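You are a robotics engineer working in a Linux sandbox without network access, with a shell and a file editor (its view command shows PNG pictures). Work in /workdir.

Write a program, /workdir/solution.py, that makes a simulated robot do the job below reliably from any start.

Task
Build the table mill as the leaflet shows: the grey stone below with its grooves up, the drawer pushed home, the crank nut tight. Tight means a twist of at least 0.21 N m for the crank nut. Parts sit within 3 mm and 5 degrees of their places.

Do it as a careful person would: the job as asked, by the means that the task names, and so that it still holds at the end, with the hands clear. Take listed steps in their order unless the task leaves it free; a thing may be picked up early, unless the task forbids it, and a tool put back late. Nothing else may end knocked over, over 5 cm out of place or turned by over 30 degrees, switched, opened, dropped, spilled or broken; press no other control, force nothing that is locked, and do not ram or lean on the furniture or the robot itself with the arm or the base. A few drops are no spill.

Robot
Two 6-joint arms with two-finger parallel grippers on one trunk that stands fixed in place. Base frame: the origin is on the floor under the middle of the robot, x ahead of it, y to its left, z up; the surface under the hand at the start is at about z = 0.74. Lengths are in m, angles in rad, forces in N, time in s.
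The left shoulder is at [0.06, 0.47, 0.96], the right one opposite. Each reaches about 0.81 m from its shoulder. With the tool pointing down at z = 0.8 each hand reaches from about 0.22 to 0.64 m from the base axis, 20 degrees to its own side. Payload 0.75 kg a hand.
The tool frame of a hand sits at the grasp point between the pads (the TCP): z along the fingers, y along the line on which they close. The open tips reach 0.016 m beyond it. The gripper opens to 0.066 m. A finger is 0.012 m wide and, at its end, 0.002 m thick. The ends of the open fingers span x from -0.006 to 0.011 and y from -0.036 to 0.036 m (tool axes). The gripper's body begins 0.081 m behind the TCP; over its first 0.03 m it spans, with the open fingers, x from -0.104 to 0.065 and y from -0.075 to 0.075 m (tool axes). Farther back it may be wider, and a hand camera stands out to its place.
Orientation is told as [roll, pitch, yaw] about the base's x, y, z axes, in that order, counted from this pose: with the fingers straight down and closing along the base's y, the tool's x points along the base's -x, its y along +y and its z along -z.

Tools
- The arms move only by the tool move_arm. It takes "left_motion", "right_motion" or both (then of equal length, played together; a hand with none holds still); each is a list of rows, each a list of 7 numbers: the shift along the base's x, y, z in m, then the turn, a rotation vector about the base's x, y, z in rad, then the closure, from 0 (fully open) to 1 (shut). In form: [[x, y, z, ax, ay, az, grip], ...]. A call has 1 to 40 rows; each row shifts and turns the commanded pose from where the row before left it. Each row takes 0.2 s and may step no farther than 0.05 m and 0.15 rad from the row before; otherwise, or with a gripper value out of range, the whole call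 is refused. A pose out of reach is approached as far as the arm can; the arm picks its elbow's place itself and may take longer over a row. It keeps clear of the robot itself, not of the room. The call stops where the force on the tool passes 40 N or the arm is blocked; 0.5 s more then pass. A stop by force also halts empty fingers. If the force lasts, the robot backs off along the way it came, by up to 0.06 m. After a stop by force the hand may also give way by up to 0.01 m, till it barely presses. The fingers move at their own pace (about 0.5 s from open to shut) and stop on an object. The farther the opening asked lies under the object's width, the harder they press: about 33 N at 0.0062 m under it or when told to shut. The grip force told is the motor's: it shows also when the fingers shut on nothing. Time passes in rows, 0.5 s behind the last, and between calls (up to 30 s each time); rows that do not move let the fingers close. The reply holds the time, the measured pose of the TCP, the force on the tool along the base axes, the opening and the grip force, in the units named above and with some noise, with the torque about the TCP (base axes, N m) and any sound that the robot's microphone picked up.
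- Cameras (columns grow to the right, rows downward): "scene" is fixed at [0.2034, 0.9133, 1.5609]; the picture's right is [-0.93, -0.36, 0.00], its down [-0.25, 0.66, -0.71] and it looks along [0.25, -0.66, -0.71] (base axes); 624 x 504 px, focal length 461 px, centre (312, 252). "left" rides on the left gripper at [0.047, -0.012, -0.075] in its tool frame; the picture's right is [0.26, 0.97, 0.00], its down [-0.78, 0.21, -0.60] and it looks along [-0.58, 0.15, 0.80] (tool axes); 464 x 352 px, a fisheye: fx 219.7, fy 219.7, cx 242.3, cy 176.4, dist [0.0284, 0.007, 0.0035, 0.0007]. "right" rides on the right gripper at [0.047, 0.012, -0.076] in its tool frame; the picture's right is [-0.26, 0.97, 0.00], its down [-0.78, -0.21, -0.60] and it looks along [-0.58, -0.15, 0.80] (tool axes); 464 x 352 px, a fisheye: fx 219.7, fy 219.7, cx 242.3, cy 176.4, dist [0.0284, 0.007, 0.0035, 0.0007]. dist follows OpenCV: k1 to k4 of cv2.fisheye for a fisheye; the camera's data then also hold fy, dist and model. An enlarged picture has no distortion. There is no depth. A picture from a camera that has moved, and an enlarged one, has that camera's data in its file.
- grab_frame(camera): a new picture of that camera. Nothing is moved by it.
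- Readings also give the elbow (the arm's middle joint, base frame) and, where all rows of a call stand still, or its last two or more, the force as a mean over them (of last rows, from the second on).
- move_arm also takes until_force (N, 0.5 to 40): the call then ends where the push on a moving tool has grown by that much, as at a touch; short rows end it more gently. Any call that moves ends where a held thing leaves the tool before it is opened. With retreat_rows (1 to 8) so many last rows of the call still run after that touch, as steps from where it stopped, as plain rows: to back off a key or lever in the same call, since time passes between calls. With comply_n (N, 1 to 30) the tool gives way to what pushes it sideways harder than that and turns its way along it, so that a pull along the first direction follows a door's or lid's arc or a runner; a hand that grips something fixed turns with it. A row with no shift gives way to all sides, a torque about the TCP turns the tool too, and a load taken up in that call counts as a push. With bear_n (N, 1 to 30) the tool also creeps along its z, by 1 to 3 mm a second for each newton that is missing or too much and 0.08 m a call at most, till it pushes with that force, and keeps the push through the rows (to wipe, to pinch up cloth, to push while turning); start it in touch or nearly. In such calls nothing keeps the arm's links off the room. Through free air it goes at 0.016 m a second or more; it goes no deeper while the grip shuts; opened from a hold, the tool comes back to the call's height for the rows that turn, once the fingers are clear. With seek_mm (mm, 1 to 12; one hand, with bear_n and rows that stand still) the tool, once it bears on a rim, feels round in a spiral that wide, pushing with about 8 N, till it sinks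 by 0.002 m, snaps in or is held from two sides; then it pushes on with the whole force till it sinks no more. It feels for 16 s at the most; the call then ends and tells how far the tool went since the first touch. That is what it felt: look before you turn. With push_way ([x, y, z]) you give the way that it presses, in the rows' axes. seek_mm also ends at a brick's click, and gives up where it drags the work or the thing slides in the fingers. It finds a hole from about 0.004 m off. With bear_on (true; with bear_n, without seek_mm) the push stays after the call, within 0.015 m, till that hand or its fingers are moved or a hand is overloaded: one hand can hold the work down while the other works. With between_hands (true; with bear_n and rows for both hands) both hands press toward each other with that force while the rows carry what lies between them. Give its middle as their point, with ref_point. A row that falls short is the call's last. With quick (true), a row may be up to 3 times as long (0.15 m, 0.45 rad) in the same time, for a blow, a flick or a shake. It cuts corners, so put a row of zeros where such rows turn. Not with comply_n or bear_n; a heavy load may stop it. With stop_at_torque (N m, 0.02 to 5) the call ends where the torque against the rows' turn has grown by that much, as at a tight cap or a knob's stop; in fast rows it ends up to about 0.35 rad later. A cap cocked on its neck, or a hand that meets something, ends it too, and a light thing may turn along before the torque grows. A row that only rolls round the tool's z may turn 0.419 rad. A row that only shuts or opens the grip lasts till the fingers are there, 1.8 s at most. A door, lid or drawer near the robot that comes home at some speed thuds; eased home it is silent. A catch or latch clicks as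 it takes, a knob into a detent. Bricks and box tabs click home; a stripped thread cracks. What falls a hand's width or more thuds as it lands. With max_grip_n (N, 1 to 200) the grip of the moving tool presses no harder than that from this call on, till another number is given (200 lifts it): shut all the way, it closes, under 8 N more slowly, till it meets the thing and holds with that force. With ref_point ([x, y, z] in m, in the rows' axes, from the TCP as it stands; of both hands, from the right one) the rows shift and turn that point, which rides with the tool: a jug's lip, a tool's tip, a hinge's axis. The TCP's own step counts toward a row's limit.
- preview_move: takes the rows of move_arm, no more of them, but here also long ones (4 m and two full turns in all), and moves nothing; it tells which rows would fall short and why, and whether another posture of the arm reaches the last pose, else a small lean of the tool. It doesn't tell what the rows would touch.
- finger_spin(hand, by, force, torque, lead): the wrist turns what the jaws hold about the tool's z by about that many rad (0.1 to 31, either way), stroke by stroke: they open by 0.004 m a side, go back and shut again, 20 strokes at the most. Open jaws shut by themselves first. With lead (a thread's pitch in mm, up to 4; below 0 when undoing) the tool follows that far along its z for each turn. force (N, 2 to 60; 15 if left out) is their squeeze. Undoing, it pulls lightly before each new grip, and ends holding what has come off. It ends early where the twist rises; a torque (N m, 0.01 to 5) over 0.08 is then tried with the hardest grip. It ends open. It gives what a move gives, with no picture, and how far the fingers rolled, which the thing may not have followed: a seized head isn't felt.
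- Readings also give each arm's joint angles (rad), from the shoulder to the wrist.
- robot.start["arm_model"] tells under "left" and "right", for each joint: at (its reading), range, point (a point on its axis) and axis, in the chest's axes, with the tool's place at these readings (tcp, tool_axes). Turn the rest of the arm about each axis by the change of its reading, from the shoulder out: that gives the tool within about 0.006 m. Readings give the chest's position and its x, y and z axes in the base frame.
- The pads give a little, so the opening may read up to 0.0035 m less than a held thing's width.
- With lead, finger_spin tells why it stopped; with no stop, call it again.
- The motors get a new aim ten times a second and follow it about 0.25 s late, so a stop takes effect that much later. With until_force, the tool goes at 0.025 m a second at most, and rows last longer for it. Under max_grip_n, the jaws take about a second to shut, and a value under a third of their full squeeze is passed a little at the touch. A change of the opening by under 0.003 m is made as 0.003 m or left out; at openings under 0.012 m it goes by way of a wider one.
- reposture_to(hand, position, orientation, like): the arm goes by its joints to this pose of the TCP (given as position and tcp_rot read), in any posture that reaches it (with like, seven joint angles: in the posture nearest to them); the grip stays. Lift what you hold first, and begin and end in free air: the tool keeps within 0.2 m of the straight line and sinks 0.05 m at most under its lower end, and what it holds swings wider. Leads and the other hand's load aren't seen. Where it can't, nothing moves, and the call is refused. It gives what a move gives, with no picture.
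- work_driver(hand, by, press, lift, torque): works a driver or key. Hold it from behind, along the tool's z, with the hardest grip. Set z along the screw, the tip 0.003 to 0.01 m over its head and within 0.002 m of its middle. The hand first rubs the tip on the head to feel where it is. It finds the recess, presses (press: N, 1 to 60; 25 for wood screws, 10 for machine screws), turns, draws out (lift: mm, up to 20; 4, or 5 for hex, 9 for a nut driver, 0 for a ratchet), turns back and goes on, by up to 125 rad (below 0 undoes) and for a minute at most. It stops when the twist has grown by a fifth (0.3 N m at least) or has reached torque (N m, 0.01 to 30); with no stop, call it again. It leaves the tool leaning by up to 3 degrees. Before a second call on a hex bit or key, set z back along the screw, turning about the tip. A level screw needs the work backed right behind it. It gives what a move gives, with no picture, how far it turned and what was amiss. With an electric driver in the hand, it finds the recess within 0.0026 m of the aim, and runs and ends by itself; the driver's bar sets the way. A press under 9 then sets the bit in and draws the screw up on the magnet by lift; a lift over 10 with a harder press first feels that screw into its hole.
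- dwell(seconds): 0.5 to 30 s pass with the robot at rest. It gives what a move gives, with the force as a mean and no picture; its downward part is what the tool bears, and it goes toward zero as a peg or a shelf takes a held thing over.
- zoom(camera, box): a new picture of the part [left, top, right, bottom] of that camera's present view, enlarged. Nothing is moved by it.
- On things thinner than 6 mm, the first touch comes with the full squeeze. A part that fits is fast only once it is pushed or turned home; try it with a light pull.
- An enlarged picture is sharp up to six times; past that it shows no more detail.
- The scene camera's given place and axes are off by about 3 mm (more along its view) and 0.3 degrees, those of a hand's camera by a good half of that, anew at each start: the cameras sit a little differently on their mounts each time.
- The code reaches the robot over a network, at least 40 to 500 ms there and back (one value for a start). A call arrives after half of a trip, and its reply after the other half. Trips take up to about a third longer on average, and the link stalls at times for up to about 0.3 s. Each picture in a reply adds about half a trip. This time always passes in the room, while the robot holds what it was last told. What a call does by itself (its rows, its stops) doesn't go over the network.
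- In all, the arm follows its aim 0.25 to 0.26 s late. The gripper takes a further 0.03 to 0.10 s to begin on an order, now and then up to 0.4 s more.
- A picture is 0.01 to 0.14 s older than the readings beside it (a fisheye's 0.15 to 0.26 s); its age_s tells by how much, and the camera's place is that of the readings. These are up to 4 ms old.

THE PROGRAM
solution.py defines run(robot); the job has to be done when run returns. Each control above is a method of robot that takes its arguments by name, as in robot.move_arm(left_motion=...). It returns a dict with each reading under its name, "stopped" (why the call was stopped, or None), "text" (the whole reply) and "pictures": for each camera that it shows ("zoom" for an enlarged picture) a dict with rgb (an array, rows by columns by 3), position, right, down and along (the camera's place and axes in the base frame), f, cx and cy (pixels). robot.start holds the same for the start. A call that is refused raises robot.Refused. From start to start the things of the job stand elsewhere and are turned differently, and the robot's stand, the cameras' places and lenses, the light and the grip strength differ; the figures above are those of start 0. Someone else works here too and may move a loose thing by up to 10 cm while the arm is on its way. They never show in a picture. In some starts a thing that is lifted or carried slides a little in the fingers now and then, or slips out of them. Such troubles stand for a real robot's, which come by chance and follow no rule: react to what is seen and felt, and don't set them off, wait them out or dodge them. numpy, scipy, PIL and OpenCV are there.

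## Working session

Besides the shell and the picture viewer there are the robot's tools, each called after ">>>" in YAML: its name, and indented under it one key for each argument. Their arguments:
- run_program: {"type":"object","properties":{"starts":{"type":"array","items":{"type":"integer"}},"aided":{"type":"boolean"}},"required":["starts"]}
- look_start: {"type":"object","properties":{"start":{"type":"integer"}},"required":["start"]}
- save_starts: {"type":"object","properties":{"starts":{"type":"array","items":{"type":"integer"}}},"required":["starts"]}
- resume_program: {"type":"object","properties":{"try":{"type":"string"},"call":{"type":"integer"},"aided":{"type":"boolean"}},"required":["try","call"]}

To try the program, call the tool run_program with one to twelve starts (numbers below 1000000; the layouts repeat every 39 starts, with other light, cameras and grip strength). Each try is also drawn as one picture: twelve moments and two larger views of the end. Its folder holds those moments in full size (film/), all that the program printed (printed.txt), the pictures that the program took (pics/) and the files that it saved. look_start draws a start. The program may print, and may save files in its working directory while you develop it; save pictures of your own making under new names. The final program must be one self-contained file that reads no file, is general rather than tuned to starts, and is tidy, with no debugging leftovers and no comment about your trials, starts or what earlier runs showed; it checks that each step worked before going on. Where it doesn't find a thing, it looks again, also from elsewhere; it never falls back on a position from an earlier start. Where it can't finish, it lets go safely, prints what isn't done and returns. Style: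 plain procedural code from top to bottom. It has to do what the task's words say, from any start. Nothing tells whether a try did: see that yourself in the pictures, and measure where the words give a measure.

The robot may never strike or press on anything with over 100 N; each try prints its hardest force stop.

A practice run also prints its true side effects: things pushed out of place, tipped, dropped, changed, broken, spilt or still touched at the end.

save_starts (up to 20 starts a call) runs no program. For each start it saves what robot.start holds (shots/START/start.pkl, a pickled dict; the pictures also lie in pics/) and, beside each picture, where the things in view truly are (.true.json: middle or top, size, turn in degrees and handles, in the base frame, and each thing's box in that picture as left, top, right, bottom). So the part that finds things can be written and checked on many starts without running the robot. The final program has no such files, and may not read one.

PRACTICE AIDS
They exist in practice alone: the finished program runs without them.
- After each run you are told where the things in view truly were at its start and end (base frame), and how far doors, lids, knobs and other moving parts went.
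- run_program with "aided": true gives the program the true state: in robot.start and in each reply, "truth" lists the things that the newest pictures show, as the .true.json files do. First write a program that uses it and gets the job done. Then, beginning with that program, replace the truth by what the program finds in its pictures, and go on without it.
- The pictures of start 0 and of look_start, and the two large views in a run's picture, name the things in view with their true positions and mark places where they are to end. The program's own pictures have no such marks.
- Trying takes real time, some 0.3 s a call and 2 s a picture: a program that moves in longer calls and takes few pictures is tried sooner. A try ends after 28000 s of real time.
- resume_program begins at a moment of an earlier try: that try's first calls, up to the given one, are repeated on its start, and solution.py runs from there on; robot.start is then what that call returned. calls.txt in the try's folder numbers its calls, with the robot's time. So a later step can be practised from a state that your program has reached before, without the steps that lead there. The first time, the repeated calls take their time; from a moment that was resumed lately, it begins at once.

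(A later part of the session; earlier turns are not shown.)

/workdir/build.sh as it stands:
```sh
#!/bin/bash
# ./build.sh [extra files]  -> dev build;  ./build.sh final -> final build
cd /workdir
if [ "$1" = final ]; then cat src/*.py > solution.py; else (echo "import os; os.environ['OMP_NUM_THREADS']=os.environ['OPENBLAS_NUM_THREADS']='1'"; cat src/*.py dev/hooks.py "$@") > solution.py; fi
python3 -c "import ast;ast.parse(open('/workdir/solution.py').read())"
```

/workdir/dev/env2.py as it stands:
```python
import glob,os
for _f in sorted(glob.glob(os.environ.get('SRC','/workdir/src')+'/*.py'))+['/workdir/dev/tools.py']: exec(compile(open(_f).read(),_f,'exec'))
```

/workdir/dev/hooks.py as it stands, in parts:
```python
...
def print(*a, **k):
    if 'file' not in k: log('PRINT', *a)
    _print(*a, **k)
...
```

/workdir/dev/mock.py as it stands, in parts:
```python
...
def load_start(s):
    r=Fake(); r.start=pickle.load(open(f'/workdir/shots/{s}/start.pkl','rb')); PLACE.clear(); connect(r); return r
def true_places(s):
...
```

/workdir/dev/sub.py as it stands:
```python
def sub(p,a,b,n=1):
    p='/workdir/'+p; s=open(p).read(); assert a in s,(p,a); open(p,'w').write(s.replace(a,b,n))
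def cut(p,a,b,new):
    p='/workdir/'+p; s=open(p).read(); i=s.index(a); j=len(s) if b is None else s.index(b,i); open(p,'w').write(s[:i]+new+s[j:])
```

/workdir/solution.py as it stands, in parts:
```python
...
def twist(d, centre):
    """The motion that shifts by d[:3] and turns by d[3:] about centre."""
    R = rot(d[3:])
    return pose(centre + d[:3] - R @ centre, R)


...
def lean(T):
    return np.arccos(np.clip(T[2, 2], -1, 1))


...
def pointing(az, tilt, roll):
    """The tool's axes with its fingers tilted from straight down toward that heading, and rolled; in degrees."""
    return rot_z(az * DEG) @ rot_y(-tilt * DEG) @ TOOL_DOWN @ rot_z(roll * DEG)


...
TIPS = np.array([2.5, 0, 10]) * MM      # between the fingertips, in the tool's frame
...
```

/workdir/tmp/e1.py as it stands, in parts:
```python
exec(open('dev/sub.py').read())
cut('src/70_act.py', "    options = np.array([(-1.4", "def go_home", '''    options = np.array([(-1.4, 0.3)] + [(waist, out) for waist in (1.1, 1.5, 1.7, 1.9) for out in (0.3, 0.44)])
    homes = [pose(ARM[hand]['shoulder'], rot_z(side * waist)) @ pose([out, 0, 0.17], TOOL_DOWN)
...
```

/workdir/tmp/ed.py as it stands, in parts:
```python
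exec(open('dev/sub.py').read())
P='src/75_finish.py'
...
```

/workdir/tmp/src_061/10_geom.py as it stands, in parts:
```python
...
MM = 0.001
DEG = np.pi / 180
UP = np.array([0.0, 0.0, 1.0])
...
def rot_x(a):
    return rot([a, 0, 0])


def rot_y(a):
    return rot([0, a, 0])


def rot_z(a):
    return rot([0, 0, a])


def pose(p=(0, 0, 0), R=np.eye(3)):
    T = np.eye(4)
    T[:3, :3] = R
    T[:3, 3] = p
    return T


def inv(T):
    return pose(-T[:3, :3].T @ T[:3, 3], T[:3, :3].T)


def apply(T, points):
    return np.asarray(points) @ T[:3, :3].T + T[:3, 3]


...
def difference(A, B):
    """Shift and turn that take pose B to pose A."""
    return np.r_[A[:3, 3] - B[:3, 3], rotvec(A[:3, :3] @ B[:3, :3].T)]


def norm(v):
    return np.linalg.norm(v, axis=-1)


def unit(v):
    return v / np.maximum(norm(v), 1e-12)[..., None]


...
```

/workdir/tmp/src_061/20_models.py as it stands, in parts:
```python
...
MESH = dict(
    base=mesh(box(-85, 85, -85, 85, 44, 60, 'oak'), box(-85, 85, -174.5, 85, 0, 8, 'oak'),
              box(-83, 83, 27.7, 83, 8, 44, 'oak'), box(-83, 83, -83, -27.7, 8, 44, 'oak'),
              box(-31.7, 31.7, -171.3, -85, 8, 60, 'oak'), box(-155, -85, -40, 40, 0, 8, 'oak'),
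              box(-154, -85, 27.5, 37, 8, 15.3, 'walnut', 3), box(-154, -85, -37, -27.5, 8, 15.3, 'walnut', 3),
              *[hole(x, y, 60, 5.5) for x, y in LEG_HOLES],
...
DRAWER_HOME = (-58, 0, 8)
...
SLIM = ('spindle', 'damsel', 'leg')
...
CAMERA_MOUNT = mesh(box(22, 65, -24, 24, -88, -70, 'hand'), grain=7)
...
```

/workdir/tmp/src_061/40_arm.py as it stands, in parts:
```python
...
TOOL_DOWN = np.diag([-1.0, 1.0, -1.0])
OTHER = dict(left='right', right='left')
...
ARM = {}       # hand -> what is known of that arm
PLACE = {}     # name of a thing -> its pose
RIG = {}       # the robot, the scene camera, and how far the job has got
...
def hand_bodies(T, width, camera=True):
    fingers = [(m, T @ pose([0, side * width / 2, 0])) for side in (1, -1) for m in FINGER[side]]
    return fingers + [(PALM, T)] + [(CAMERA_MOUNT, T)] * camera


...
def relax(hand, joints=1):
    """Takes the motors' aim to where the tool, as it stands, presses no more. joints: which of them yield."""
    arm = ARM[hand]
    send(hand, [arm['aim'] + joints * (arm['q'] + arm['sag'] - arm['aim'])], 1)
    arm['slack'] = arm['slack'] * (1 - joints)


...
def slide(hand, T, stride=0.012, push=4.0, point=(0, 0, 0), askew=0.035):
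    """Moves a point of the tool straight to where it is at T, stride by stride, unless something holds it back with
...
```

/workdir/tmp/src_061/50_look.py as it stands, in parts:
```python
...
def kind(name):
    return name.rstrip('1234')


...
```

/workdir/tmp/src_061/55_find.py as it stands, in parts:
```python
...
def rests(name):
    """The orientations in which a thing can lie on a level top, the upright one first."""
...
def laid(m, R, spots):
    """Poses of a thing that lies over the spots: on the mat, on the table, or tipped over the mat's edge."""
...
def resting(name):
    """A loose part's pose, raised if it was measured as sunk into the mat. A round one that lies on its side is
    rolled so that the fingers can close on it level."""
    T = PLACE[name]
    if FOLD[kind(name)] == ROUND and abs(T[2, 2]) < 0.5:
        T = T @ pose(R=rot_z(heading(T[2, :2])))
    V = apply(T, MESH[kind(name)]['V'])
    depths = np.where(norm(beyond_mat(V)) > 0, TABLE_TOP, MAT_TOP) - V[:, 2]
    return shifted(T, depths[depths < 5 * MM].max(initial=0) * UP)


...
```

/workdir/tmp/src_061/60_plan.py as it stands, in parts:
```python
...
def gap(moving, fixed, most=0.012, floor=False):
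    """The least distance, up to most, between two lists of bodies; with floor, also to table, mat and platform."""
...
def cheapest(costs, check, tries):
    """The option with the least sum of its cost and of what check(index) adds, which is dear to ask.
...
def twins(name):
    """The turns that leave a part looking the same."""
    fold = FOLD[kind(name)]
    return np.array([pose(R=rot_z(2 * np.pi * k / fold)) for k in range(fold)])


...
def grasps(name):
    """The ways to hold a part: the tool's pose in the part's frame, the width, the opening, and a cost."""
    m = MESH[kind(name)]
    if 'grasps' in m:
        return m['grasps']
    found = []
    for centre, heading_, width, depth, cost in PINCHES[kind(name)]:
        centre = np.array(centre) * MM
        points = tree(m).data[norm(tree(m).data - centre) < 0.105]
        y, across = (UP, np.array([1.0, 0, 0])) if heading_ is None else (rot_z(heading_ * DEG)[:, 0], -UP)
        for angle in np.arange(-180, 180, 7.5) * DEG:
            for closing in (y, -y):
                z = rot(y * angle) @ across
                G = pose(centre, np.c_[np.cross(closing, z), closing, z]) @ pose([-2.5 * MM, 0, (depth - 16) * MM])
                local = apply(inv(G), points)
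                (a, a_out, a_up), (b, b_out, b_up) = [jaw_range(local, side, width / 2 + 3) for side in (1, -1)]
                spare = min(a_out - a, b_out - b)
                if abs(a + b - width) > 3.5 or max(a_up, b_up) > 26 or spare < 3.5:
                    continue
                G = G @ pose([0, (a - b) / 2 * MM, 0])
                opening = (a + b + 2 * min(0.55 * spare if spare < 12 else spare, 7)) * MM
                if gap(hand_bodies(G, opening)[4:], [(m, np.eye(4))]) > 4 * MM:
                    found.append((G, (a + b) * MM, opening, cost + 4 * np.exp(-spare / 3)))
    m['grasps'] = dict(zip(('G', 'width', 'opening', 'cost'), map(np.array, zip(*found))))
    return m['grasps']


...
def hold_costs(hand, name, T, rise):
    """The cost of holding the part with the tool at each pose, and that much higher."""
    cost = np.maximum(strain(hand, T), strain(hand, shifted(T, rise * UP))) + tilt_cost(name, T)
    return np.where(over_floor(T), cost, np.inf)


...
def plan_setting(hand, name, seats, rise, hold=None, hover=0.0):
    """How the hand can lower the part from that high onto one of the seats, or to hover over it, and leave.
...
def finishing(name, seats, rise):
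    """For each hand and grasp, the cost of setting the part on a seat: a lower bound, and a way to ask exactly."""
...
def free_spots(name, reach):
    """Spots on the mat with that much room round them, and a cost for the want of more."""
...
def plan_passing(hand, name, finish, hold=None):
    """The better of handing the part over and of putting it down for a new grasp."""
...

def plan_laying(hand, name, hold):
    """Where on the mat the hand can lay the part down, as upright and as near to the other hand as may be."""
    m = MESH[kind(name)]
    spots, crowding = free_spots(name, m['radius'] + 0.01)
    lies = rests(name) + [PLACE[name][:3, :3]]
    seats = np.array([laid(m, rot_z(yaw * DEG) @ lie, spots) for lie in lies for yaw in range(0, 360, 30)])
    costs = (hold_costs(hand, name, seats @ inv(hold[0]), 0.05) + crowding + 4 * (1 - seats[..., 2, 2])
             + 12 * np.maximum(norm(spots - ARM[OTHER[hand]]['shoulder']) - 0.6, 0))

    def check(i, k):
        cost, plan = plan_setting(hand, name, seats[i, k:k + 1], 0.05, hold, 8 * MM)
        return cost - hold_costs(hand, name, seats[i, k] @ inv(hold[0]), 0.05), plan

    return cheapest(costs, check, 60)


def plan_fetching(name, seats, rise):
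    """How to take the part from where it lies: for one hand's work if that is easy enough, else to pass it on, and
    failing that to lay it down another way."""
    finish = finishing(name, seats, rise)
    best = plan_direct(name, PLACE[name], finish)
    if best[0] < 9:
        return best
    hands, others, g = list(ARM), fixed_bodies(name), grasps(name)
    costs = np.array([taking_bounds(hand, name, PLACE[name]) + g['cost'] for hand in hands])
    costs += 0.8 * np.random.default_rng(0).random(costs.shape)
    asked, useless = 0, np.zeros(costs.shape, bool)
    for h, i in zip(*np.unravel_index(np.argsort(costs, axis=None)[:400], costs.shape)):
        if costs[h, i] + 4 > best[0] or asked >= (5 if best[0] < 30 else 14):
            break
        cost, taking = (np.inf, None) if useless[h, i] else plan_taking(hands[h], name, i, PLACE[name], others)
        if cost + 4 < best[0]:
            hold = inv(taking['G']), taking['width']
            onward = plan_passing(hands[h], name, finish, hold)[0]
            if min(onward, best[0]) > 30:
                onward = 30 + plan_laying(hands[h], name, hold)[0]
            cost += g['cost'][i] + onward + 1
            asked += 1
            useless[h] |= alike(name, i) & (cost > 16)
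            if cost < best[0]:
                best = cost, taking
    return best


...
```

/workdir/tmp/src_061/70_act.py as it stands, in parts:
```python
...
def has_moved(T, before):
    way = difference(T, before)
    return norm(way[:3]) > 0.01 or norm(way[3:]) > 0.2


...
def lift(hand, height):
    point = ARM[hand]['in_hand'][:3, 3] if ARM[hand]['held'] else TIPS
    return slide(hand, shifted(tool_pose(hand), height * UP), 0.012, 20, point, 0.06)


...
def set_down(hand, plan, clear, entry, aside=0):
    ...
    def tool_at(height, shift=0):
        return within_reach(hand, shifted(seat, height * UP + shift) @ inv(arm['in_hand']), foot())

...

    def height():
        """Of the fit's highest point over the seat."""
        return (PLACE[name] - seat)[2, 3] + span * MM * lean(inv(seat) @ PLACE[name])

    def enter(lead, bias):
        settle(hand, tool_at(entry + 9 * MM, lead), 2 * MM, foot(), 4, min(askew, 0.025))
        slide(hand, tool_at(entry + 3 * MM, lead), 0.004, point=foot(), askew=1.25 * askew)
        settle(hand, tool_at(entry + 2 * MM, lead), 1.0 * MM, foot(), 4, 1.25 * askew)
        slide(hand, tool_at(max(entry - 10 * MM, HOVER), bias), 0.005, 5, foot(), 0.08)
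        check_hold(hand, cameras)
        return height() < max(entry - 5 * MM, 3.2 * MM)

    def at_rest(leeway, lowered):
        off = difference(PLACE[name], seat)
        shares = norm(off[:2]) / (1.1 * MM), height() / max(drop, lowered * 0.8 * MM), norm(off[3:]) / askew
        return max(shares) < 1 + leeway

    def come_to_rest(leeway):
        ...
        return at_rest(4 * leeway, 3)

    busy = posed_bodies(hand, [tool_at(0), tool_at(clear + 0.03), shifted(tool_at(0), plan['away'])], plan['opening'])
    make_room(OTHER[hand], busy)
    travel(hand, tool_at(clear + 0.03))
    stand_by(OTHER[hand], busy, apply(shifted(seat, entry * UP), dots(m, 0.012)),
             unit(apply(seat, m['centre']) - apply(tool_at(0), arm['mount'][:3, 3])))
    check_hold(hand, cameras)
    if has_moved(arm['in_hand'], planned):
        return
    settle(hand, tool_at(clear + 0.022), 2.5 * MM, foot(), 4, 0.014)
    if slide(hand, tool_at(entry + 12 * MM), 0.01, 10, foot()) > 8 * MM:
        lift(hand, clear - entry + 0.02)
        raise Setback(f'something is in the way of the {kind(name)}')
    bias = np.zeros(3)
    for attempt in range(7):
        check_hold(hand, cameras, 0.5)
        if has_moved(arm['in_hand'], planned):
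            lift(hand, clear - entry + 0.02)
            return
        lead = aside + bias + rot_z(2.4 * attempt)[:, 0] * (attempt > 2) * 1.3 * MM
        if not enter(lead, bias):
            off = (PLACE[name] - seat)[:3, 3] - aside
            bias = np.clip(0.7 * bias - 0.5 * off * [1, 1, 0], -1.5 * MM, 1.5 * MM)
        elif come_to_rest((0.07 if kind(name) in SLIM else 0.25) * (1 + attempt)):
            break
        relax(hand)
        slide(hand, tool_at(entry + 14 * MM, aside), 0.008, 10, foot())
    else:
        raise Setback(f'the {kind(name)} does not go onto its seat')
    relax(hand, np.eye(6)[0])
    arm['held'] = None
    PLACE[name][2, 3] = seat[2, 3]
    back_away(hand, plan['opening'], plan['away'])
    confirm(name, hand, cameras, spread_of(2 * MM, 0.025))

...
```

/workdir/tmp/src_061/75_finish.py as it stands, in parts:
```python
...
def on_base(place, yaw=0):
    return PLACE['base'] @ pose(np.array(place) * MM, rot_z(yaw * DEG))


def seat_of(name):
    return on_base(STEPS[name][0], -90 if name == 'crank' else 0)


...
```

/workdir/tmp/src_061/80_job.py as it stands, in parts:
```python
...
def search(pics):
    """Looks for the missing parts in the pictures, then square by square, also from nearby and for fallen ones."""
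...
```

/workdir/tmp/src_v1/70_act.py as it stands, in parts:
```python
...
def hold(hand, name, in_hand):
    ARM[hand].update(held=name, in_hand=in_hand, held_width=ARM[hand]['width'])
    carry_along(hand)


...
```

View /workdir/tmp/a.png

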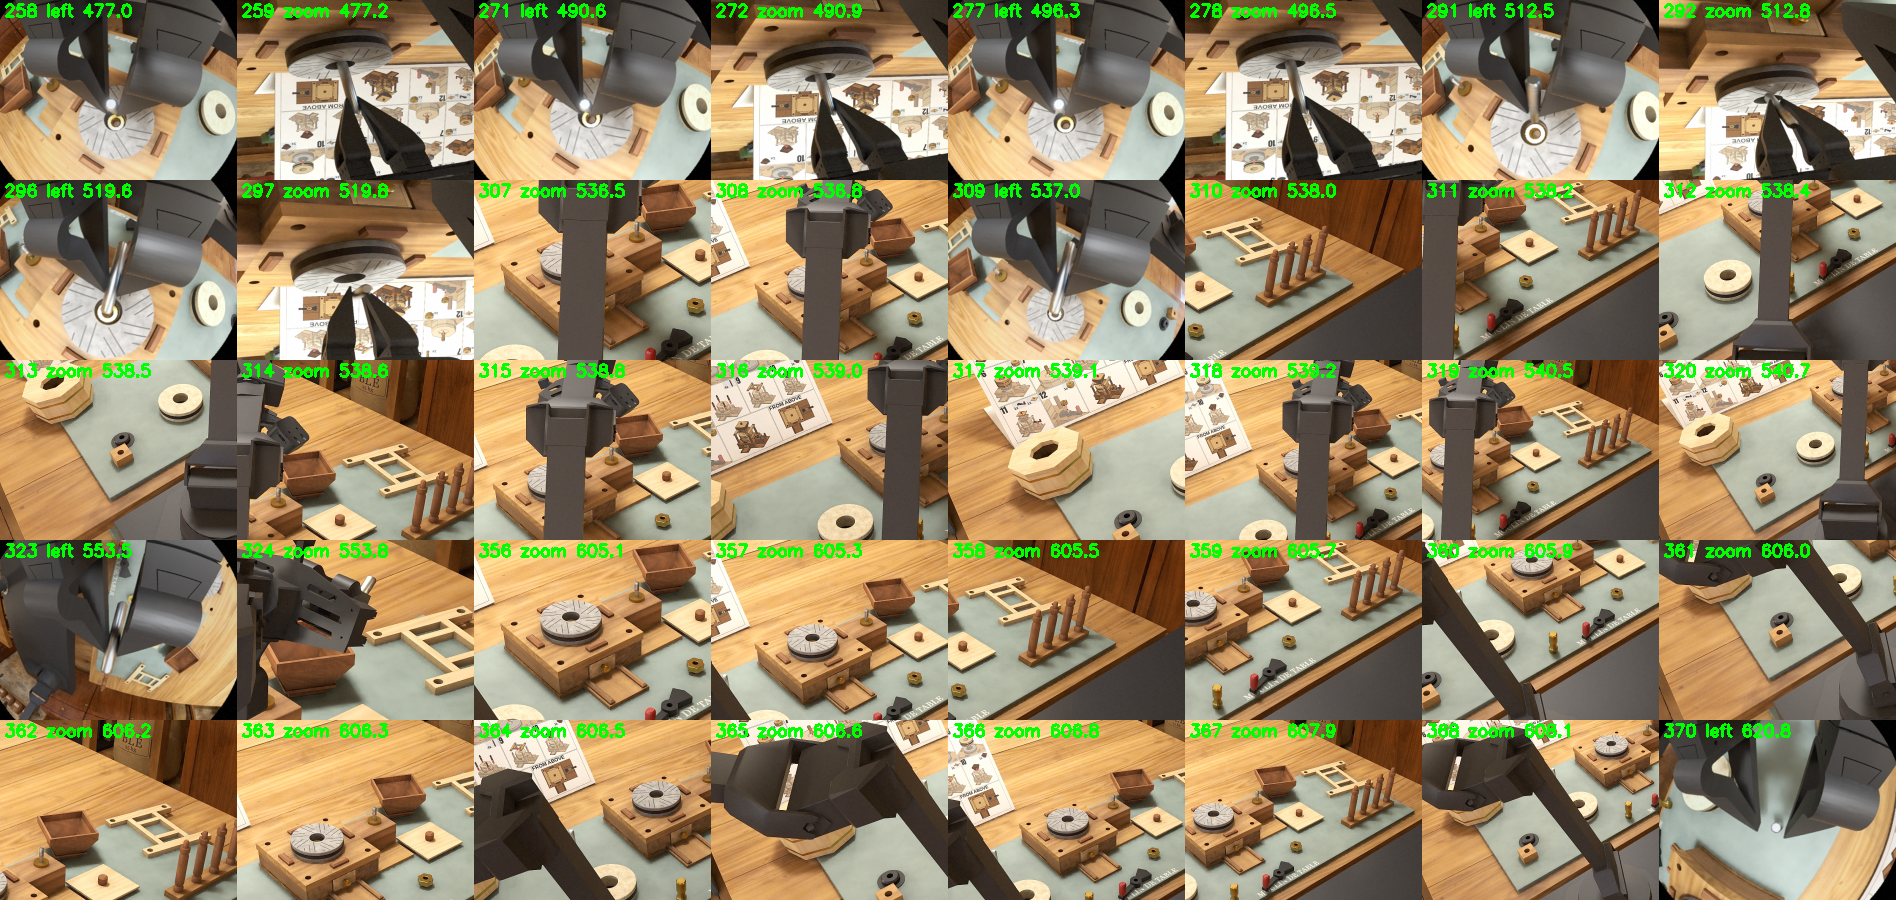

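```bash
cd /workdir; export OMP_NUM_THREADS=1 OPENBLAS_NUM_THREADS=1; cat > tmp/t30.py <<'E'
exec(open('/workdir/dev/mock.py').read())
np.set_printoptions(precision=1, suppress=True, linewidth=200)
def tl(T): return round(np.degrees(np.arccos(-T[2,2])))
load_start(31); PLACE.update(true_places(31)); PLACE['bed']=seat_of('bed'); PLACE['drawer']=on_base(DRAWER_HOME); RIG['mounted']=['drawer','bed']
name='spindle'; seat=seat_of(name); seats=seat@twins(name); rise=.06
g=grasps(name); print(len(g['G']), [R[2].round(2) for R in rests(name)])
for tag,T in (('block',PLACE['block']),('up',pose([.543,.33,.752])),('up2',pose([.337,-.064,.752])),('flip',pose([.337,-.064,.816],rot_x(np.pi))),('lie',pose([.337,-.064,.757],rot_x(np.pi/2))),('lie2',pose([.5,.35,.757],rot_y(np.pi/2)))):
    PLACE[name]=T; PLACE[name]=resting(name); t=time.time()
    cost,tk=plan_fetching(name,seats,rise); txt=f'{tag}:{cost:.1f}'
    if tk:
        h=tk['hand']; X=PLACE[name]@tk['G']; txt+=f" {h[0]}{tl(X)} camz {X[2,0]:.2f} at {tk['G'][:3,3]*1e3} tcp {X[:3,3]*1e3}"; hold=inv(tk['G']),tk['width']
        c,p=plan_setting(h,name,seats,rise,hold); txt+=f' set {c:.1f}'
        if c>12:
            c,p=plan_passing(h,name,finishing(name,seats,rise),hold); txt+=f' pass {c:.1f} {p and list(p)}'
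    print(txt, f'{time.time()-t:.0f}s',flush=True)
E
python3 tmp/t30.py; grep -h "plan_fetching (0) spindle\|plan_fetching (0) damsel" runs/05[2-9]_*/log.txt runs/060_*/log.txt | cut -d']' -f2- | cut -c1-90; sed -n 117,215p src/55_find.py
```

```text
288 [array([-0.,  0.,  1.]), array([-0.9, -0.4,  0. ]), array([-0.,  0., -1.])]
block:1.0 l15 camz 0.26 at [ 4.6  1.2 62. ] tcp [354.6 521.2 814. ] set 0.8 3s
up:0.9 l15 camz -0.26 at [ 0.1  0.  63.3] tcp [543.1 330.  815.3] set 0.7 2s
up2:1.2 l15 camz -0.26 at [ 0.  -0.1 63.3] tcp [337.  -64.1 815.3] set 0.7 2s
flip:41.3 l30 camz 0.50 at [ 1.7 -6.4 37.5] tcp [338.7 -57.6 778.5] set inf pass inf None 12s
lie:40.5 r15 camz 0.26 at [12.9 -0.  44. ] tcp [ 337.  -108.   769.9] set inf pass inf None 5s
lie2:9.5 l15 camz 0.26 at [12.9 -0.  56. ] tcp [556.  350.  769.9] set 4.2 8s
  plan_fetching (0) spindle 1.0 left tilt 15 camz 0.26 w 9.8 at [4.6 1.2 62]
  plan_fetching (0) damsel 0.7 left tilt 15 camz -0.26 w 17.5 at [0 -0.1 56.3]
  plan_fetching (0) spindle 1.7 left tilt 30 camz -0.5 w 9.8 at [0 2.3 63]
  plan_fetching (0) damsel 1.3 left tilt 30 camz -0.5 w 17.6 at [-0.6 2.3 56]
  plan_fetching (0) spindle 1.0 left tilt 15 camz 0.26 w 9.8 at [4.6 1.2 62]
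  plan_fetching (0) damsel 0.6 left tilt 15 camz -0.26 w 17.5 at [0 -0.1 56.3]
  plan_fetching (0) spindle 0.9 left tilt 15 camz 0.26 w 9.8 at [4.6 1.2 62]
  plan_fetching (0) damsel 0.6 left tilt 15 camz -0.26 w 17.5 at [0 0.1 56.3]
  plan_fetching (0) spindle 0.9 left tilt 15 camz 0.26 w 9.8 at [4.7 0 62]
  plan_fetching (0) spindle inf None
  plan_fetching (0) spindle 1.1 left tilt 23 camz 0.38 w 9.8 at [2.9 5 61.4]
  plan_fetching (0) damsel 0.5 left tilt 15 camz -0.26 w 17.5 at [0.1 0 56.3]
  plan_fetching (0) spindle 0.9 left tilt 15 camz 0.26 w 9.8 at [4.6 1.2 62]
  plan_fetching (0) damsel 0.8 left tilt 22 camz 0.38 w 17.5 at [5 2.9 54.4]
  plan_fetching (0) spindle 1.1 left tilt 23 camz 0.38 w 9.8 at [5.8 0 61.4]
  plan_fetching (0) damsel 0.9 left tilt 23 camz -0.39 w 17.5 at [0 -1.1 56.3]
  plan_fetching (0) spindle 0.9 left tilt 15 camz 0.26 w 9.8 at [4.7 0 62]
  plan_fetching (0) damsel 0.7 left tilt 15 camz -0.26 w 17.5 at [0.1 0.1 56.3]
  plan_fetching (0) spindle 2.7 left tilt 37 camz -0.61 w 9.7 at [0.9 3.4 62.7]
  plan_fetching (0) damsel 2.5 left tilt 45 camz 0.7 w 17.4 at [5.7 5.8 51.6]
  plan_fetching (0) spindle 0.9 left tilt 15 camz 0.26 w 9.8 at [4.6 1.2 62]
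  plan_fetching (0) damsel 6.4 left tilt 23 camz 0.39 w 17.5 at [8.8 5 52.9]
  plan_fetching (0) spindle 1.6 left tilt 30 camz -0.5 w 9.8 at [0 2.3 63]
  plan_fetching (0) damsel 1.4 left tilt 30 camz -0.49 w 17.6 at [-0.6 2.3 56]
  plan_fetching (0) spindle 0.9 left tilt 15 camz 0.26 w 9.8 at [4.7 0 62]
  plan_fetching (0) damsel 0.7 left tilt 15 camz -0.26 w 17.5 at [-0.1 -0.1 56.3]
  plan_fetching (0) spindle 1.2 left tilt 22 camz 0.38 w 9.8 at [5.8 0 61.4]
  plan_fetching (0) damsel 0.9 left tilt 23 camz -0.38 w 17.5 at [0 -1.1 56.3]
  plan_fetching (0) spindle 0.9 left tilt 15 camz 0.26 w 9.8 at [4.6 1.2 62]
  plan_fetching (0) damsel 0.7 left tilt 15 camz 0.26 w 17.5 at [4.7 0 55]
  plan_fetching (0) spindle 1.2 left tilt 22 camz 0.38 w 9.8 at [5.8 0 61.4]
  plan_fetching (0) damsel 0.9 left tilt 23 camz -0.38 w 17.5 at [-0.3 1.1 56.3]
  plan_fetching (0) spindle 1.3 left tilt 22 camz 0.38 w 9.8 at [5.8 0 61.4]
  plan_fetching (0) damsel 0.9 left tilt 22 camz -0.38 w 17.5 at [-0.3 -1.1 56.3]
  plan_fetching (0) spindle 0.6 left tilt 15 camz 0.26 w 9.8 at [4.7 0 62]
  plan_fetching (0) spindle 0.6 left tilt 14 camz -0.25 w 9.9 at [0 0.1 63.3]
  plan_fetching (0) spindle 0.9 left tilt 15 camz 0.26 w 9.8 at [4.6 1.2 62]
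  plan_fetching (0) spindle 0.9 left tilt 8 camz 0.13 w 9.9 at [3.5 -0.9 62.6]
  plan_fetching (0) damsel 0.6 left tilt 14 camz -0.25 w 17.5 at [0 0.1 56.3]
  plan_fetching (0) spindle 0.9 left tilt 15 camz 0.26 w 9.8 at [4.6 1.2 62]
  plan_fetching (0) spindle inf None
  plan_fetching (0) spindle inf None
  plan_fetching (0) spindle 1.4 left tilt 23 camz 0.39 w 9.8 at [5 2.9 61.4]
  plan_fetching (0) damsel 0.7 left tilt 14 camz -0.25 w 17.5 at [0 0.1 56.3]
def judged(name, T, pics):
    """A guess drawn onto the edges of pictures from up to four places: its merit, its pose and the thing's name."""
    m, used = MESH[kind(name)], []
    centre = apply(T, m['centre'])
    for pic in sorted(pics, key=lambda p: norm(p['T'][:3, 3] - centre) / p['f']):
        if len(used) < 4 and all(norm((pic['T'] - p['T'])[:3, 3]) > 0.05 for p in used) and shows(pic, centre):
            used.append(pic)
    fit = refine(used, [(m, T)], all_but(name), centre, lying_prior(name, T), np.zeros(6), (4, 2.5, 1.5, 1), 200)
    merit = fit['score'] * fit['count'] / (fit['count'] + 20) - 0.1 * (len(used) < 2)
    return merit, facing(name, fit['motion'] @ T, used), name


def finds(name, pics, orientations):
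    """The best fits of a thing anywhere in the pictures' areas. Far from where it was lost they count for less."""
    found = [g for pic in pics for area in pic['areas'] for g in guesses(name, pic, area, orientations)]
    m, kept = MESH[kind(name)], []
    in_all, per_spot = (12, 3) if len(orientations) == 1 else (90, 30)
    for _, T in sorted(found, key=lambda g: -g[0]):
        if len(kept) < in_all:
            alike = sum(norm(apply(T, m['centre']) - apply(K, m['centre'])) < 0.6 * m['radius'] for K in kept)
            if alike < per_spot and not clashes(name, T):
                kept.append(T)
    if name not in RIG['lost']:
        return [judged(name, T, pics) for T in kept]
    lost = RIG['lost'][name]
    return [(merit - 0.2 * np.clip(norm((T - lost)[:2, 3]) - 0.12, 0, 0.35), T, name)
            for merit, T, _ in (judged(name, guess, pics) for guess in kept + [lost])]


def clashes(name, T):
    """Whether the thing, at T, would stand where something else is known to be."""
    m = MESH[kind(name)]
    points = apply(T, dots(m, 5 * MM))
    for other, X in all_but(name, 'mat'):
        if norm(apply(X, other['centre']) - apply(T, m['centre'])) < other['radius'] + m['radius']:
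            local = apply(inv(X), points)
            inside = local[(np.abs(local - other['centre']) < other['half'] - 4 * MM).all(1)]
            if len(inside) and np.sum(tree(other).query(inside)[0] < 9 * MM) > 0.3 * len(points):
                return True
    return False


def accept(found, least=0.4):
    """Takes the best fits that don't get in each other's way."""
    for score, T, name in sorted(found, key=lambda f: -f[0]):
        if score > least and name not in PLACE and not clashes(name, T):
            PLACE[name] = T


def unexplained(pic):
    """The picture without the edges of the things whose places are known."""
    known = np.zeros_like(pic['valid'])
    known[nearest_pixels(pic, project(pic, outline(pic, all_but(), [], 1.5, 8000)[0]))] = 1
    return dict(pic, gain=pic['gain'] * (1 - cv2.dilate(known, np.ones((3, 3)))), maps={})


def missing():
    return [name for name in STEPS if name not in PLACE]


def find_in(pics, fallen=False):
    """Looks for the missing parts in the pictures. Fallen ones, which have to fit clearly better than they do upright,
    are looked for where a lost part seems to stand, and if asked everywhere. Returns the doubtful finds too."""
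    fresh = [unexplained(pic) for pic in pics if missing()]

    def best(name):
        return max((f for f in found if f[2] == name), key=lambda f: f[0], default=(0, None))[:2]

    def fallen_finds(name, pics):
        return [f for f in finds(name, pics, rests(name)[1:]) if f[0] > best(name)[0] + 0.08]

    found = [f for name in missing() for f in finds(name, fresh, rests(name)[:1])]
    for name in missing():
        if name in RIG['lost'] and best(name)[0] > 0.3:
            centre = apply(best(name)[1], MESH[kind(name)]['centre'])
            found += fallen_finds(name, [dict(pic, areas=[(centre, 0.015)]) for pic in fresh if shows(pic, centre)])
    accept(found)
    for name in missing() if fallen else []:
        found += fallen_finds(name, fresh)
    accept(found)
    return found


def locate(pic, bodies, centre, yaws):
    """The best level pose near centre for the bodies, of which the first is the base, and its score."""
    spots = grid(centre, 0.3, 8 * MM)
    fits = []
    for yaw in yaws:
        poses = shifted(np.tile(pose(R=rot_z(yaw)), (len(spots), 1, 1)), spots)
        score = votes(pic, bodies, poses, 10 * MM) + votes(pic, bodies[:1], poses, 10 * MM)
        for T in poses[np.argsort(-score)[:2]]:
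            fit = refine([pic], [(m, T @ X) for m, X in bodies], [], T[:3, 3],
                         spread_of([0.01, 0.01, 0.002], [0.004, 0.004, 0.02]), np.zeros(6), (4, 2, 1))
            fits.append((fit['score'], fit['motion'] @ T))
    return max(fits, key=lambda f: f[0])


def levelled(T):
    return pose([*T[:2, 3], MAT_TOP], rot_z(heading(T[:3, 0])))
```

```bash
cd /workdir; python3 - <<'E'
import glob,re
import numpy as np
rows={'spindle':[], 'damsel':[]}
for f in sorted(glob.glob('runs/0[3-6]*/log.txt')):
    L=open(f).read().split('\n')
    for part in rows:
        cam=None; start=None; meas=[]
        for l in L:
            m=re.search(r'plan_fetching \(0\) '+part+r' \S+ (\w+) tilt (\d+) camz (\S+)',l)
            if m: cam=float(m[3]); start=None; meas=[]; continue
            if cam is None: continue
            if '> set_down' in l and start is None: start=int(l[1:].split()[0])
            m=re.search(r'measure '+part+r' \w+ score (\S+)',l)
            if m and start: meas.append(float(m[1]))
            if start and ('< set_down' in l or '> mount' in l or 'check_base' in l or 'Setback' in l):
                rows[part].append((cam,int(l[1:].split()[0])-start,len(meas),np.mean(meas) if meas else 0,f.split('/')[1])); cam=None
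for part,r in rows.items():
    for lo,hi in ((-1,-.45),(-.45,-.05),(-.05,.3),(.3,1)):
        s=[x for x in r if lo<x[0]<=hi]
        if s: print(part,(lo,hi),len(s),'looks',sorted(x[2] for x in s),'score %.2f'%np.mean([x[3] for x in s]))
E
```

```text
spindle (-1, -0.45) 7 looks [5, 5, 5, 5, 5, 5, 5] score 0.61
spindle (-0.45, -0.05) 1 looks [5] score 0.63
spindle (-0.05, 0.3) 40 looks [4, 4, 5, 5, 5, 5, 5, 5, 5, 5, 5, 5, 5, 5, 5, 5, 5, 5, 5, 5, 5, 5, 5, 5, 5, 5, 6, 6, 6, 6, 7, 7, 7, 8, 9, 9, 14, 17, 19, 19] score 0.59
spindle (0.3, 1) 13 looks [4, 5, 5, 5, 5, 5, 5, 6, 7, 7, 8, 8, 20] score 0.59
damsel (-1, -0.45) 4 looks [4, 5, 5, 6] score 0.56
damsel (-0.45, -0.05) 33 looks [4, 4, 4, 4, 4, 4, 4, 4, 4, 4, 4, 5, 5, 5, 5, 5, 5, 5, 5, 6, 6, 6, 7, 7, 7, 7, 7, 7, 7, 8, 8, 9, 12] score 0.56
damsel (-0.05, 0.3) 3 looks [7, 7, 8] score 0.58
damsel (0.3, 1) 17 looks [4, 5, 5, 5, 6, 6, 6, 6, 6, 7, 7, 7, 7, 8, 13, 14, 18] score 0.58
```

```bash
cd /workdir; export OMP_NUM_THREADS=1 OPENBLAS_NUM_THREADS=1; python3 - <<'E'
exec(open('dev/sub.py').read())
sub('src/60_plan.py', """                if gap(hand_bodies(G, opening)[4:], [(m, np.eye(4))]) > 4 * MM:
                    found.append((G, (a + b) * MM, opening, cost + 4 * np.exp(-spare / 3)))
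""", """                end_on = unit(apply(G, CAMERA_MOUNT['centre']) - centre)[2] ** 8 * (name in ('spindle', 'damsel'))
                if gap(hand_bodies(G, opening)[4:], [(m, np.eye(4))]) > 4 * MM:
                    found.append((G, (a + b) * MM, opening, cost + 4 * np.exp(-spare / 3) + 3 * end_on))
""")
sub('src/60_plan.py', '''    """The ways to hold a part: the tool's pose in the part's frame, the width, the opening, and a cost."""
''', '''    """The ways to hold a part: the tool's pose in the part's frame, the width, the opening, and a cost.
    A pin that the hand's camera would see end on is hard to measure, which adds to the cost."""
''')
cut('src/60_plan.py', 'def plan_laying(', 'def plan_fetching(', '''def plan_laying(hand, name, hold):
    """Where on the mat the hand can lay the part down, as upright and as near to the other hand as may be; at the
    worst, just as it hangs from fingers that point down."""
    m = MESH[kind(name)]
    spots, crowding = free_spots(name, m['radius'] + 0.01)
    crowding = crowding + 12 * np.maximum(norm(spots - ARM[OTHER[hand]]['shoulder']) - 0.6, 0)

    def check(i, k):
        cost, plan = plan_setting(hand, name, seats[i, k:k + 1], 0.05, hold, 8 * MM)
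        return cost - hold_costs(hand, name, seats[i, k] @ inv(hold[0]), 0.05), plan

    for lies in (rests(name) + [PLACE[name][:3, :3]], [TOOL_DOWN @ hold[0][:3, :3]]):
        seats = np.array([laid(m, rot_z(yaw * DEG) @ lie, spots) for lie in lies for yaw in range(0, 360, 30)])
        costs = hold_costs(hand, name, seats @ inv(hold[0]), 0.05) + crowding + 4 * (1 - seats[..., 2, 2])
        cost, plan = cheapest(costs, check, 60)
        if plan:
            break
    return cost, plan


''')
sub('src/55_find.py', '''    rolled so that the fingers can close on it level."""
    T = PLACE[name]
''', '''    rolled so that the fingers can close on it level. Of the spindle's like ends, the handier one is its top."""
    T = PLACE[name]
    if name == 'spindle' and T[:3, 2] @ (UP + unit(ARM['left']['shoulder'] - T[:3, 3])) < 0:
        T = T @ pose(2 * MESH[name]['centre'], rot_x(np.pi))
''')
sub('src/70_act.py', """        off = difference(PLACE[name], seat)
        shares""", """        off = difference(PLACE[name], seat) * (0.4 if name == 'spindle' else 1)    # its bearing keeps it upright
        shares""")
sub('src/70_act.py', """                return True
            if (PLACE[name] - seat)[2, 3] > 3 * MM:""", """                return True
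            if has_slid():
                return False
            if (PLACE[name] - seat)[2, 3] > 3 * MM:""")
sub('src/70_act.py', """    def height():
""", """    def has_slid():
        return has_moved(arm['in_hand'], planned)

    def height():
""")
sub('src/70_act.py', """    if has_moved(arm['in_hand'], planned):
        return
    settle""", """    if has_slid():
        return
    settle""")
cut('src/70_act.py', """        if has_moved(arm['in_hand'], planned):
            lift(hand, clear - entry + 0.02)""", """        slide(hand, tool_at(entry + 14 * MM, aside)""", """        if not has_slid():
            lead = aside + bias + rot_z(2.4 * attempt)[:, 0] * (attempt > 2) * 1.3 * MM
            if not enter(lead, bias):
                off = (PLACE[name] - seat)[:3, 3] - aside
                bias = np.clip(0.7 * bias - 0.5 * off * [1, 1, 0], -1.5 * MM, 1.5 * MM)
            elif come_to_rest(0.07 + 0.13 * attempt if kind(name) in SLIM else 0.25 * (1 + attempt)):
                break
            relax(hand)
        if has_slid():
            lift(hand, clear + 0.032 - np.clip((PLACE[name] - seat)[2, 3], 0, entry + 0.012))
            return
""")
E
sed -n '/^def set_down/,/^def put_away/p' src/70_act.py; python3 tmp/t30.py & python3 tmp/t2.py 0 1 4 8 11 16 26 27 29 31 33 38 spindle damsel; wait
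```

```text
def set_down(hand, plan, clear, entry, aside=0):
    """Lowers the held part onto its seat. From clear upward it is free of everything; at entry its fit begins, so
    far aside of the seat. Leaves it in the hand if it has slid there so that the plan no longer holds."""
    arm, name, seat, planned = ARM[hand], ARM[hand]['held'], plan['seat'], ARM[hand]['in_hand']
    m, cameras, (span, askew) = MESH[kind(name)], [OTHER[hand], 'scene'], FITS[kind(name)]
    last, drop = (-1.5 * MM, 0.9 * MM) if kind(name) in SLIM else (HOVER, 3.2 * MM)

    def tool_at(height, shift=0):
        return within_reach(hand, shifted(seat, height * UP + shift) @ inv(arm['in_hand']), foot())

    def foot():
        return arm['in_hand'][:3, 3]

    def has_slid():
        return has_moved(arm['in_hand'], planned)

    def height():
        """Of the fit's highest point over the seat."""
        return (PLACE[name] - seat)[2, 3] + span * MM * lean(inv(seat) @ PLACE[name])

    def enter(lead, bias):
        settle(hand, tool_at(entry + 9 * MM, lead), 2 * MM, foot(), 4, min(askew, 0.025))
        slide(hand, tool_at(entry + 3 * MM, lead), 0.004, point=foot(), askew=1.25 * askew)
        settle(hand, tool_at(entry + 2 * MM, lead), 1.0 * MM, foot(), 4, 1.25 * askew)
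        slide(hand, tool_at(max(entry - 10 * MM, HOVER), bias), 0.005, 5, foot(), 0.08)
        check_hold(hand, cameras)
        return height() < max(entry - 5 * MM, 3.2 * MM)

    def at_rest(leeway, lowered):
        off = difference(PLACE[name], seat) * (0.4 if name == 'spindle' else 1)    # its bearing keeps it upright
        shares = norm(off[:2]) / (1.1 * MM), height() / max(drop, lowered * 0.8 * MM), norm(off[3:]) / askew
        return max(shares) < 1 + leeway

    def come_to_rest(leeway):
        for tries in range(4):
            if at_rest(tries * leeway, tries):
                return True
            if has_slid():
                return False
            if (PLACE[name] - seat)[2, 3] > 3 * MM:
                slide(hand, tool_at(HOVER), 0.005, 5, foot(), 1.5 * askew)
            settle(hand, tool_at(last), 0.9 * MM, foot(), 1, 0.75 * askew)
            reached = np.clip((PLACE[name] - seat)[2, 3], last, HOVER)
            settle(hand, tool_at(reached), 0.9 * MM, foot(), 2, 0.75 * askew)
            check_hold(hand, cameras, 0.5)
        return at_rest(4 * leeway, 3)

    busy = posed_bodies(hand, [tool_at(0), tool_at(clear + 0.03), shifted(tool_at(0), plan['away'])], plan['opening'])
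    make_room(OTHER[hand], busy)
    travel(hand, tool_at(clear + 0.03))
    stand_by(OTHER[hand], busy, apply(shifted(seat, entry * UP), dots(m, 0.012)),
             unit(apply(seat, m['centre']) - apply(tool_at(0), arm['mount'][:3, 3])))
    check_hold(hand, cameras)
    if has_slid():
        return
    settle(hand, tool_at(clear + 0.022), 2.5 * MM, foot(), 4, 0.014)
    if slide(hand, tool_at(entry + 12 * MM), 0.01, 10, foot()) > 8 * MM:
        lift(hand, clear - entry + 0.02)
        raise Setback(f'something is in the way of the {kind(name)}')
    bias = np.zeros(3)
    for attempt in range(7):
        check_hold(hand, cameras, 0.5)
        if not has_slid():
            lead = aside + bias + rot_z(2.4 * attempt)[:, 0] * (attempt > 2) * 1.3 * MM
            if not enter(lead, bias):
                off = (PLACE[name] - seat)[:3, 3] - aside
                bias = np.clip(0.7 * bias - 0.5 * off * [1, 1, 0], -1.5 * MM, 1.5 * MM)
            elif come_to_rest(0.07 + 0.13 * attempt if kind(name) in SLIM else 0.25 * (1 + attempt)):
                break
            relax(hand)
        if has_slid():
            lift(hand, clear + 0.032 - np.clip((PLACE[name] - seat)[2, 3], 0, entry + 0.012))
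            return
        slide(hand, tool_at(entry + 14 * MM, aside), 0.008, 10, foot())
    else:
        raise Setback(f'the {kind(name)} does not go onto its seat')
    relax(hand, np.eye(6)[0])
    arm['held'] = None
    PLACE[name][2, 3] = seat[2, 3]
    back_away(hand, plan['opening'], plan['away'])
    confirm(name, hand, cameras, spread_of(2 * MM, 0.025))


def put_away(hand):
288 [array([-0.,  0.,  1.]), array([-0.9, -0.4,  0. ]), array([-0.,  0., -1.])]
block:1.5 l15 camz -0.26 at [-0.  -0.1 63.3] tcp [350.  519.9 815.3] set 0.7 2s
0 spindle:1.5 l15 | damsel:0.9 l23
up:1.2 l15 camz -0.26 at [ 0.1  0.  63.3] tcp [543.1 330.  815.3] set 0.7 1s
1 spindle:1.5 l15 | damsel:1.4 l23
up2:1.4 l23 camz -0.38 at [-0.6  1.  63.3] tcp [336.4 -63.  815.3] set 0.8 1s
4 spindle:1.6 l23 | damsel:1.0 l23
flip:1.4 l23 camz -0.38 at [-0.6  1.  63.3] tcp [336.4 -63.  815.3] set 0.8 1s
lie:8.9 l23 camz 0.38 at [12.  -0.  57.7] tcp [337.  -70.3 769. ] set 3.2 1s
8 spindle:1.6 l23 | damsel:1.0 l23
11 spindle:3.1 l38 | damsel:2.7 l45
16 spindle:1.6 l23 | damsel:0.9 l23
26 spindle:1.8 l30 | damsel:1.7 l30
27 spindle:1.8 l30 | damsel:1.3 l30
29 spindle:1.8 l30 | damsel:1.3 l30
31 spindle:1.5 l15 | damsel:1.0 l23
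lie2:9.9 l23 camz 0.38 at [12.  -0.  57.7] tcp [506.3 350.  769. ] set 3.2 7s
33 spindle:1.8 l30 | damsel:1.5 l30
38 spindle:1.5 l15 | damsel:0.9 l23
```

```bash
cd /workdir; export OMP_NUM_THREADS=1 OPENBLAS_NUM_THREADS=1; sed -i "s|txt+=f\" {h\[0\]}{tl(PLACE\[name\]@tk\['G'\])}\"|txt+=f\" {h[0]}{tl(PLACE[name]@tk['G'])} c{(PLACE[name]@tk['G'])[2,0]:.1f}\"|" tmp/t2.py
cat > tmp/t31.py <<'E'
exec(open('/workdir/dev/mock.py').read())
def tl(T): return round(np.degrees(np.arccos(-T[2,2])))
load_start(38); PLACE.update(true_places(38)); PLACE['bed']=seat_of('bed'); PLACE['drawer']=on_base(DRAWER_HOME); RIG['mounted']=['drawer','bed']
for name in ('spindle','damsel','leg1','nut'):
  G=grasps(name)['G']; i=np.argmin(grasps(name)['cost']-G[:,2,2]*-1*0+ (1+G[:,2,2]))
  for a in (-1.2,-.6,0,.6,1.2):
    ih=twist(np.r_[0,0,0,0,a,0],TIPS)@inv(G[i]); PLACE[name]=pose([.5,.15,.95],pointing(0,70,0))@ih; t=time.time()
    c,p=plan_laying('left',name,(ih,grasps(name)['width'][i])); print(name,a,round(c,1),p and (tl(p['seat']@inv(ih)),round(lean(p['seat']),2)),f'{time.time()-t:.0f}s',flush=True)
E
(python3 tmp/t2.py $(seq 0 38) damsel spindle | paste - - - ) & python3 tmp/t31.py | paste - - - - -; wait; ./build.sh final; awk 'length>120' solution.py; python3 -m py_compile solution.py; wc -l solution.py
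```

```text
spindle -1.2 1.5 (39, np.float64(0.0)) 0s	spindle -0.6 2.9 (4, np.float64(0.0)) 0s	spindle 0 1.0 (30, np.float64(0.0)) 0s	spindle 0.6 2.9 (64, np.float64(0.0)) 0s	spindle 1.2 5.1 (70, np.float64(0.5)) 0s
damsel -1.2 1.5 (39, np.float64(0.0)) 0s	damsel -0.6 2.5 (4, np.float64(0.0)) 0s	damsel 0 1.0 (30, np.float64(0.0)) 0s	damsel 0.6 2.9 (64, np.float64(0.0)) 0s	damsel 1.2 4.9 (70, np.float64(0.5)) 0s
leg1 -1.2 8.1 (69, np.float64(0.0)) 0s	leg1 -0.6 6.4 (34, np.float64(0.0)) 0s	leg1 0 6.0 (0, np.float64(0.0)) 0s	leg1 0.6 6.4 (34, np.float64(0.0)) 0s	leg1 1.2 8.1 (69, np.float64(0.0)) 0s
nut -1.2 1.7 (22, np.float64(0.82)) 0s	nut -0.6 0.7 (34, np.float64(0.0)) 0s	nut 0 0.2 (0, np.float64(0.0)) 0s	nut 0.6 0.7 (34, np.float64(0.0)) 0s	nut 1.2 2.8 (0, np.float64(1.2)) 0s
0 spindle:1.5 l15 c-0.3 | damsel:0.9 l23 c-0.4	1 spindle:1.5 l15 c-0.3 | damsel:1.4 l23 c-0.4	2 spindle:1.5 l15 c-0.3 | damsel:0.9 l23 c-0.4
3 spindle:1.5 l15 c-0.3 | damsel:1.0 l23 c-0.4	4 spindle:1.6 l23 c-0.4 | damsel:1.0 l23 c-0.4	5 spindle:1.5 l15 c-0.3 | damsel:1.4 l23 c-0.4
6 spindle:1.5 l15 c-0.3 | damsel:1.2 l23 c-0.4	7 spindle:1.5 l15 c-0.3 | damsel:1.3 l23 c-0.4	8 spindle:1.6 l23 c-0.4 | damsel:1.0 l23 c-0.4
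9 spindle:1.5 l15 c-0.3 | damsel:0.9 l23 c-0.4	10 spindle:1.5 l15 c-0.3 | damsel:0.9 l23 c-0.4	11 spindle:3.1 l38 c-0.6 | damsel:2.7 l45 c-0.7
12 spindle:1.5 l15 c-0.3 | damsel:0.9 l23 c-0.4	13 spindle:1.5 l15 c-0.3 | damsel:1.4 l23 c-0.4	14 spindle:1.5 l15 c-0.3 | damsel:5.4 l39 c0.6
15 spindle:1.5 l15 c-0.3 | damsel:1.6 l23 c-0.4	16 spindle:1.6 l23 c-0.4 | damsel:0.9 l23 c-0.4	17 spindle:1.5 l15 c-0.3 | damsel:0.9 l23 c-0.4
18 spindle:1.5 l15 c-0.3 | damsel:1.0 l23 c-0.4	19 spindle:1.5 l15 c-0.3 | damsel:16.8 l8 c0.0 >H68 (19s)	20 spindle:1.5 l15 c-0.3 | damsel:0.9 l23 c-0.4
21 spindle:1.5 l15 c-0.3 | damsel:0.9 l23 c-0.4	22 spindle:2.2 l23 c-0.4 | damsel:1.2 l23 c-0.4	23 spindle:1.5 l15 c-0.3 | damsel:0.9 l23 c-0.4
24 spindle:1.5 l15 c-0.3 | damsel:0.8 l23 c-0.4	25 spindle:1.5 l15 c-0.3 | damsel:0.9 l23 c-0.4	26 spindle:1.8 l30 c-0.5 | damsel:1.7 l30 c-0.5
27 spindle:1.8 l30 c-0.5 | damsel:1.3 l30 c-0.5	28 spindle:1.5 l15 c-0.3 | damsel:0.9 l23 c-0.4	29 spindle:1.8 l30 c-0.5 | damsel:1.3 l30 c-0.5
30 spindle:1.5 l15 c-0.3 | damsel:0.8 l23 c-0.4	31 spindle:1.5 l15 c-0.3 | damsel:1.0 l23 c-0.4	32 spindle:1.5 l15 c-0.3 | damsel:0.8 l23 c-0.4
33 spindle:1.8 l30 c-0.5 | damsel:1.5 l30 c-0.5	34 spindle:1.5 l15 c-0.3 | damsel:1.3 l23 c-0.4	35 spindle:1.5 l15 c-0.3 | damsel:0.8 l23 c-0.4
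36 spindle:1.5 l15 c-0.3 | damsel:1.1 l23 c-0.4	37 spindle:1.5 l15 c-0.3 | damsel:1.4 l23 c-0.4	38 spindle:1.5 l15 c-0.3 | damsel:0.9 l23 c-0.4
2525 solution.py
```

```bash
cd /workdir; export OMP_NUM_THREADS=1 OPENBLAS_NUM_THREADS=1; SRC=/workdir/tmp/src_061 python3 tmp/t2.py 14 19 damsel; cp solution.py tmp/solution_062.py; cp -r src tmp/src_062
```

```text
14 damsel:5.4 l39 c0.6
19 damsel:16.8 l8 c0.0 >H68 (26s)
```

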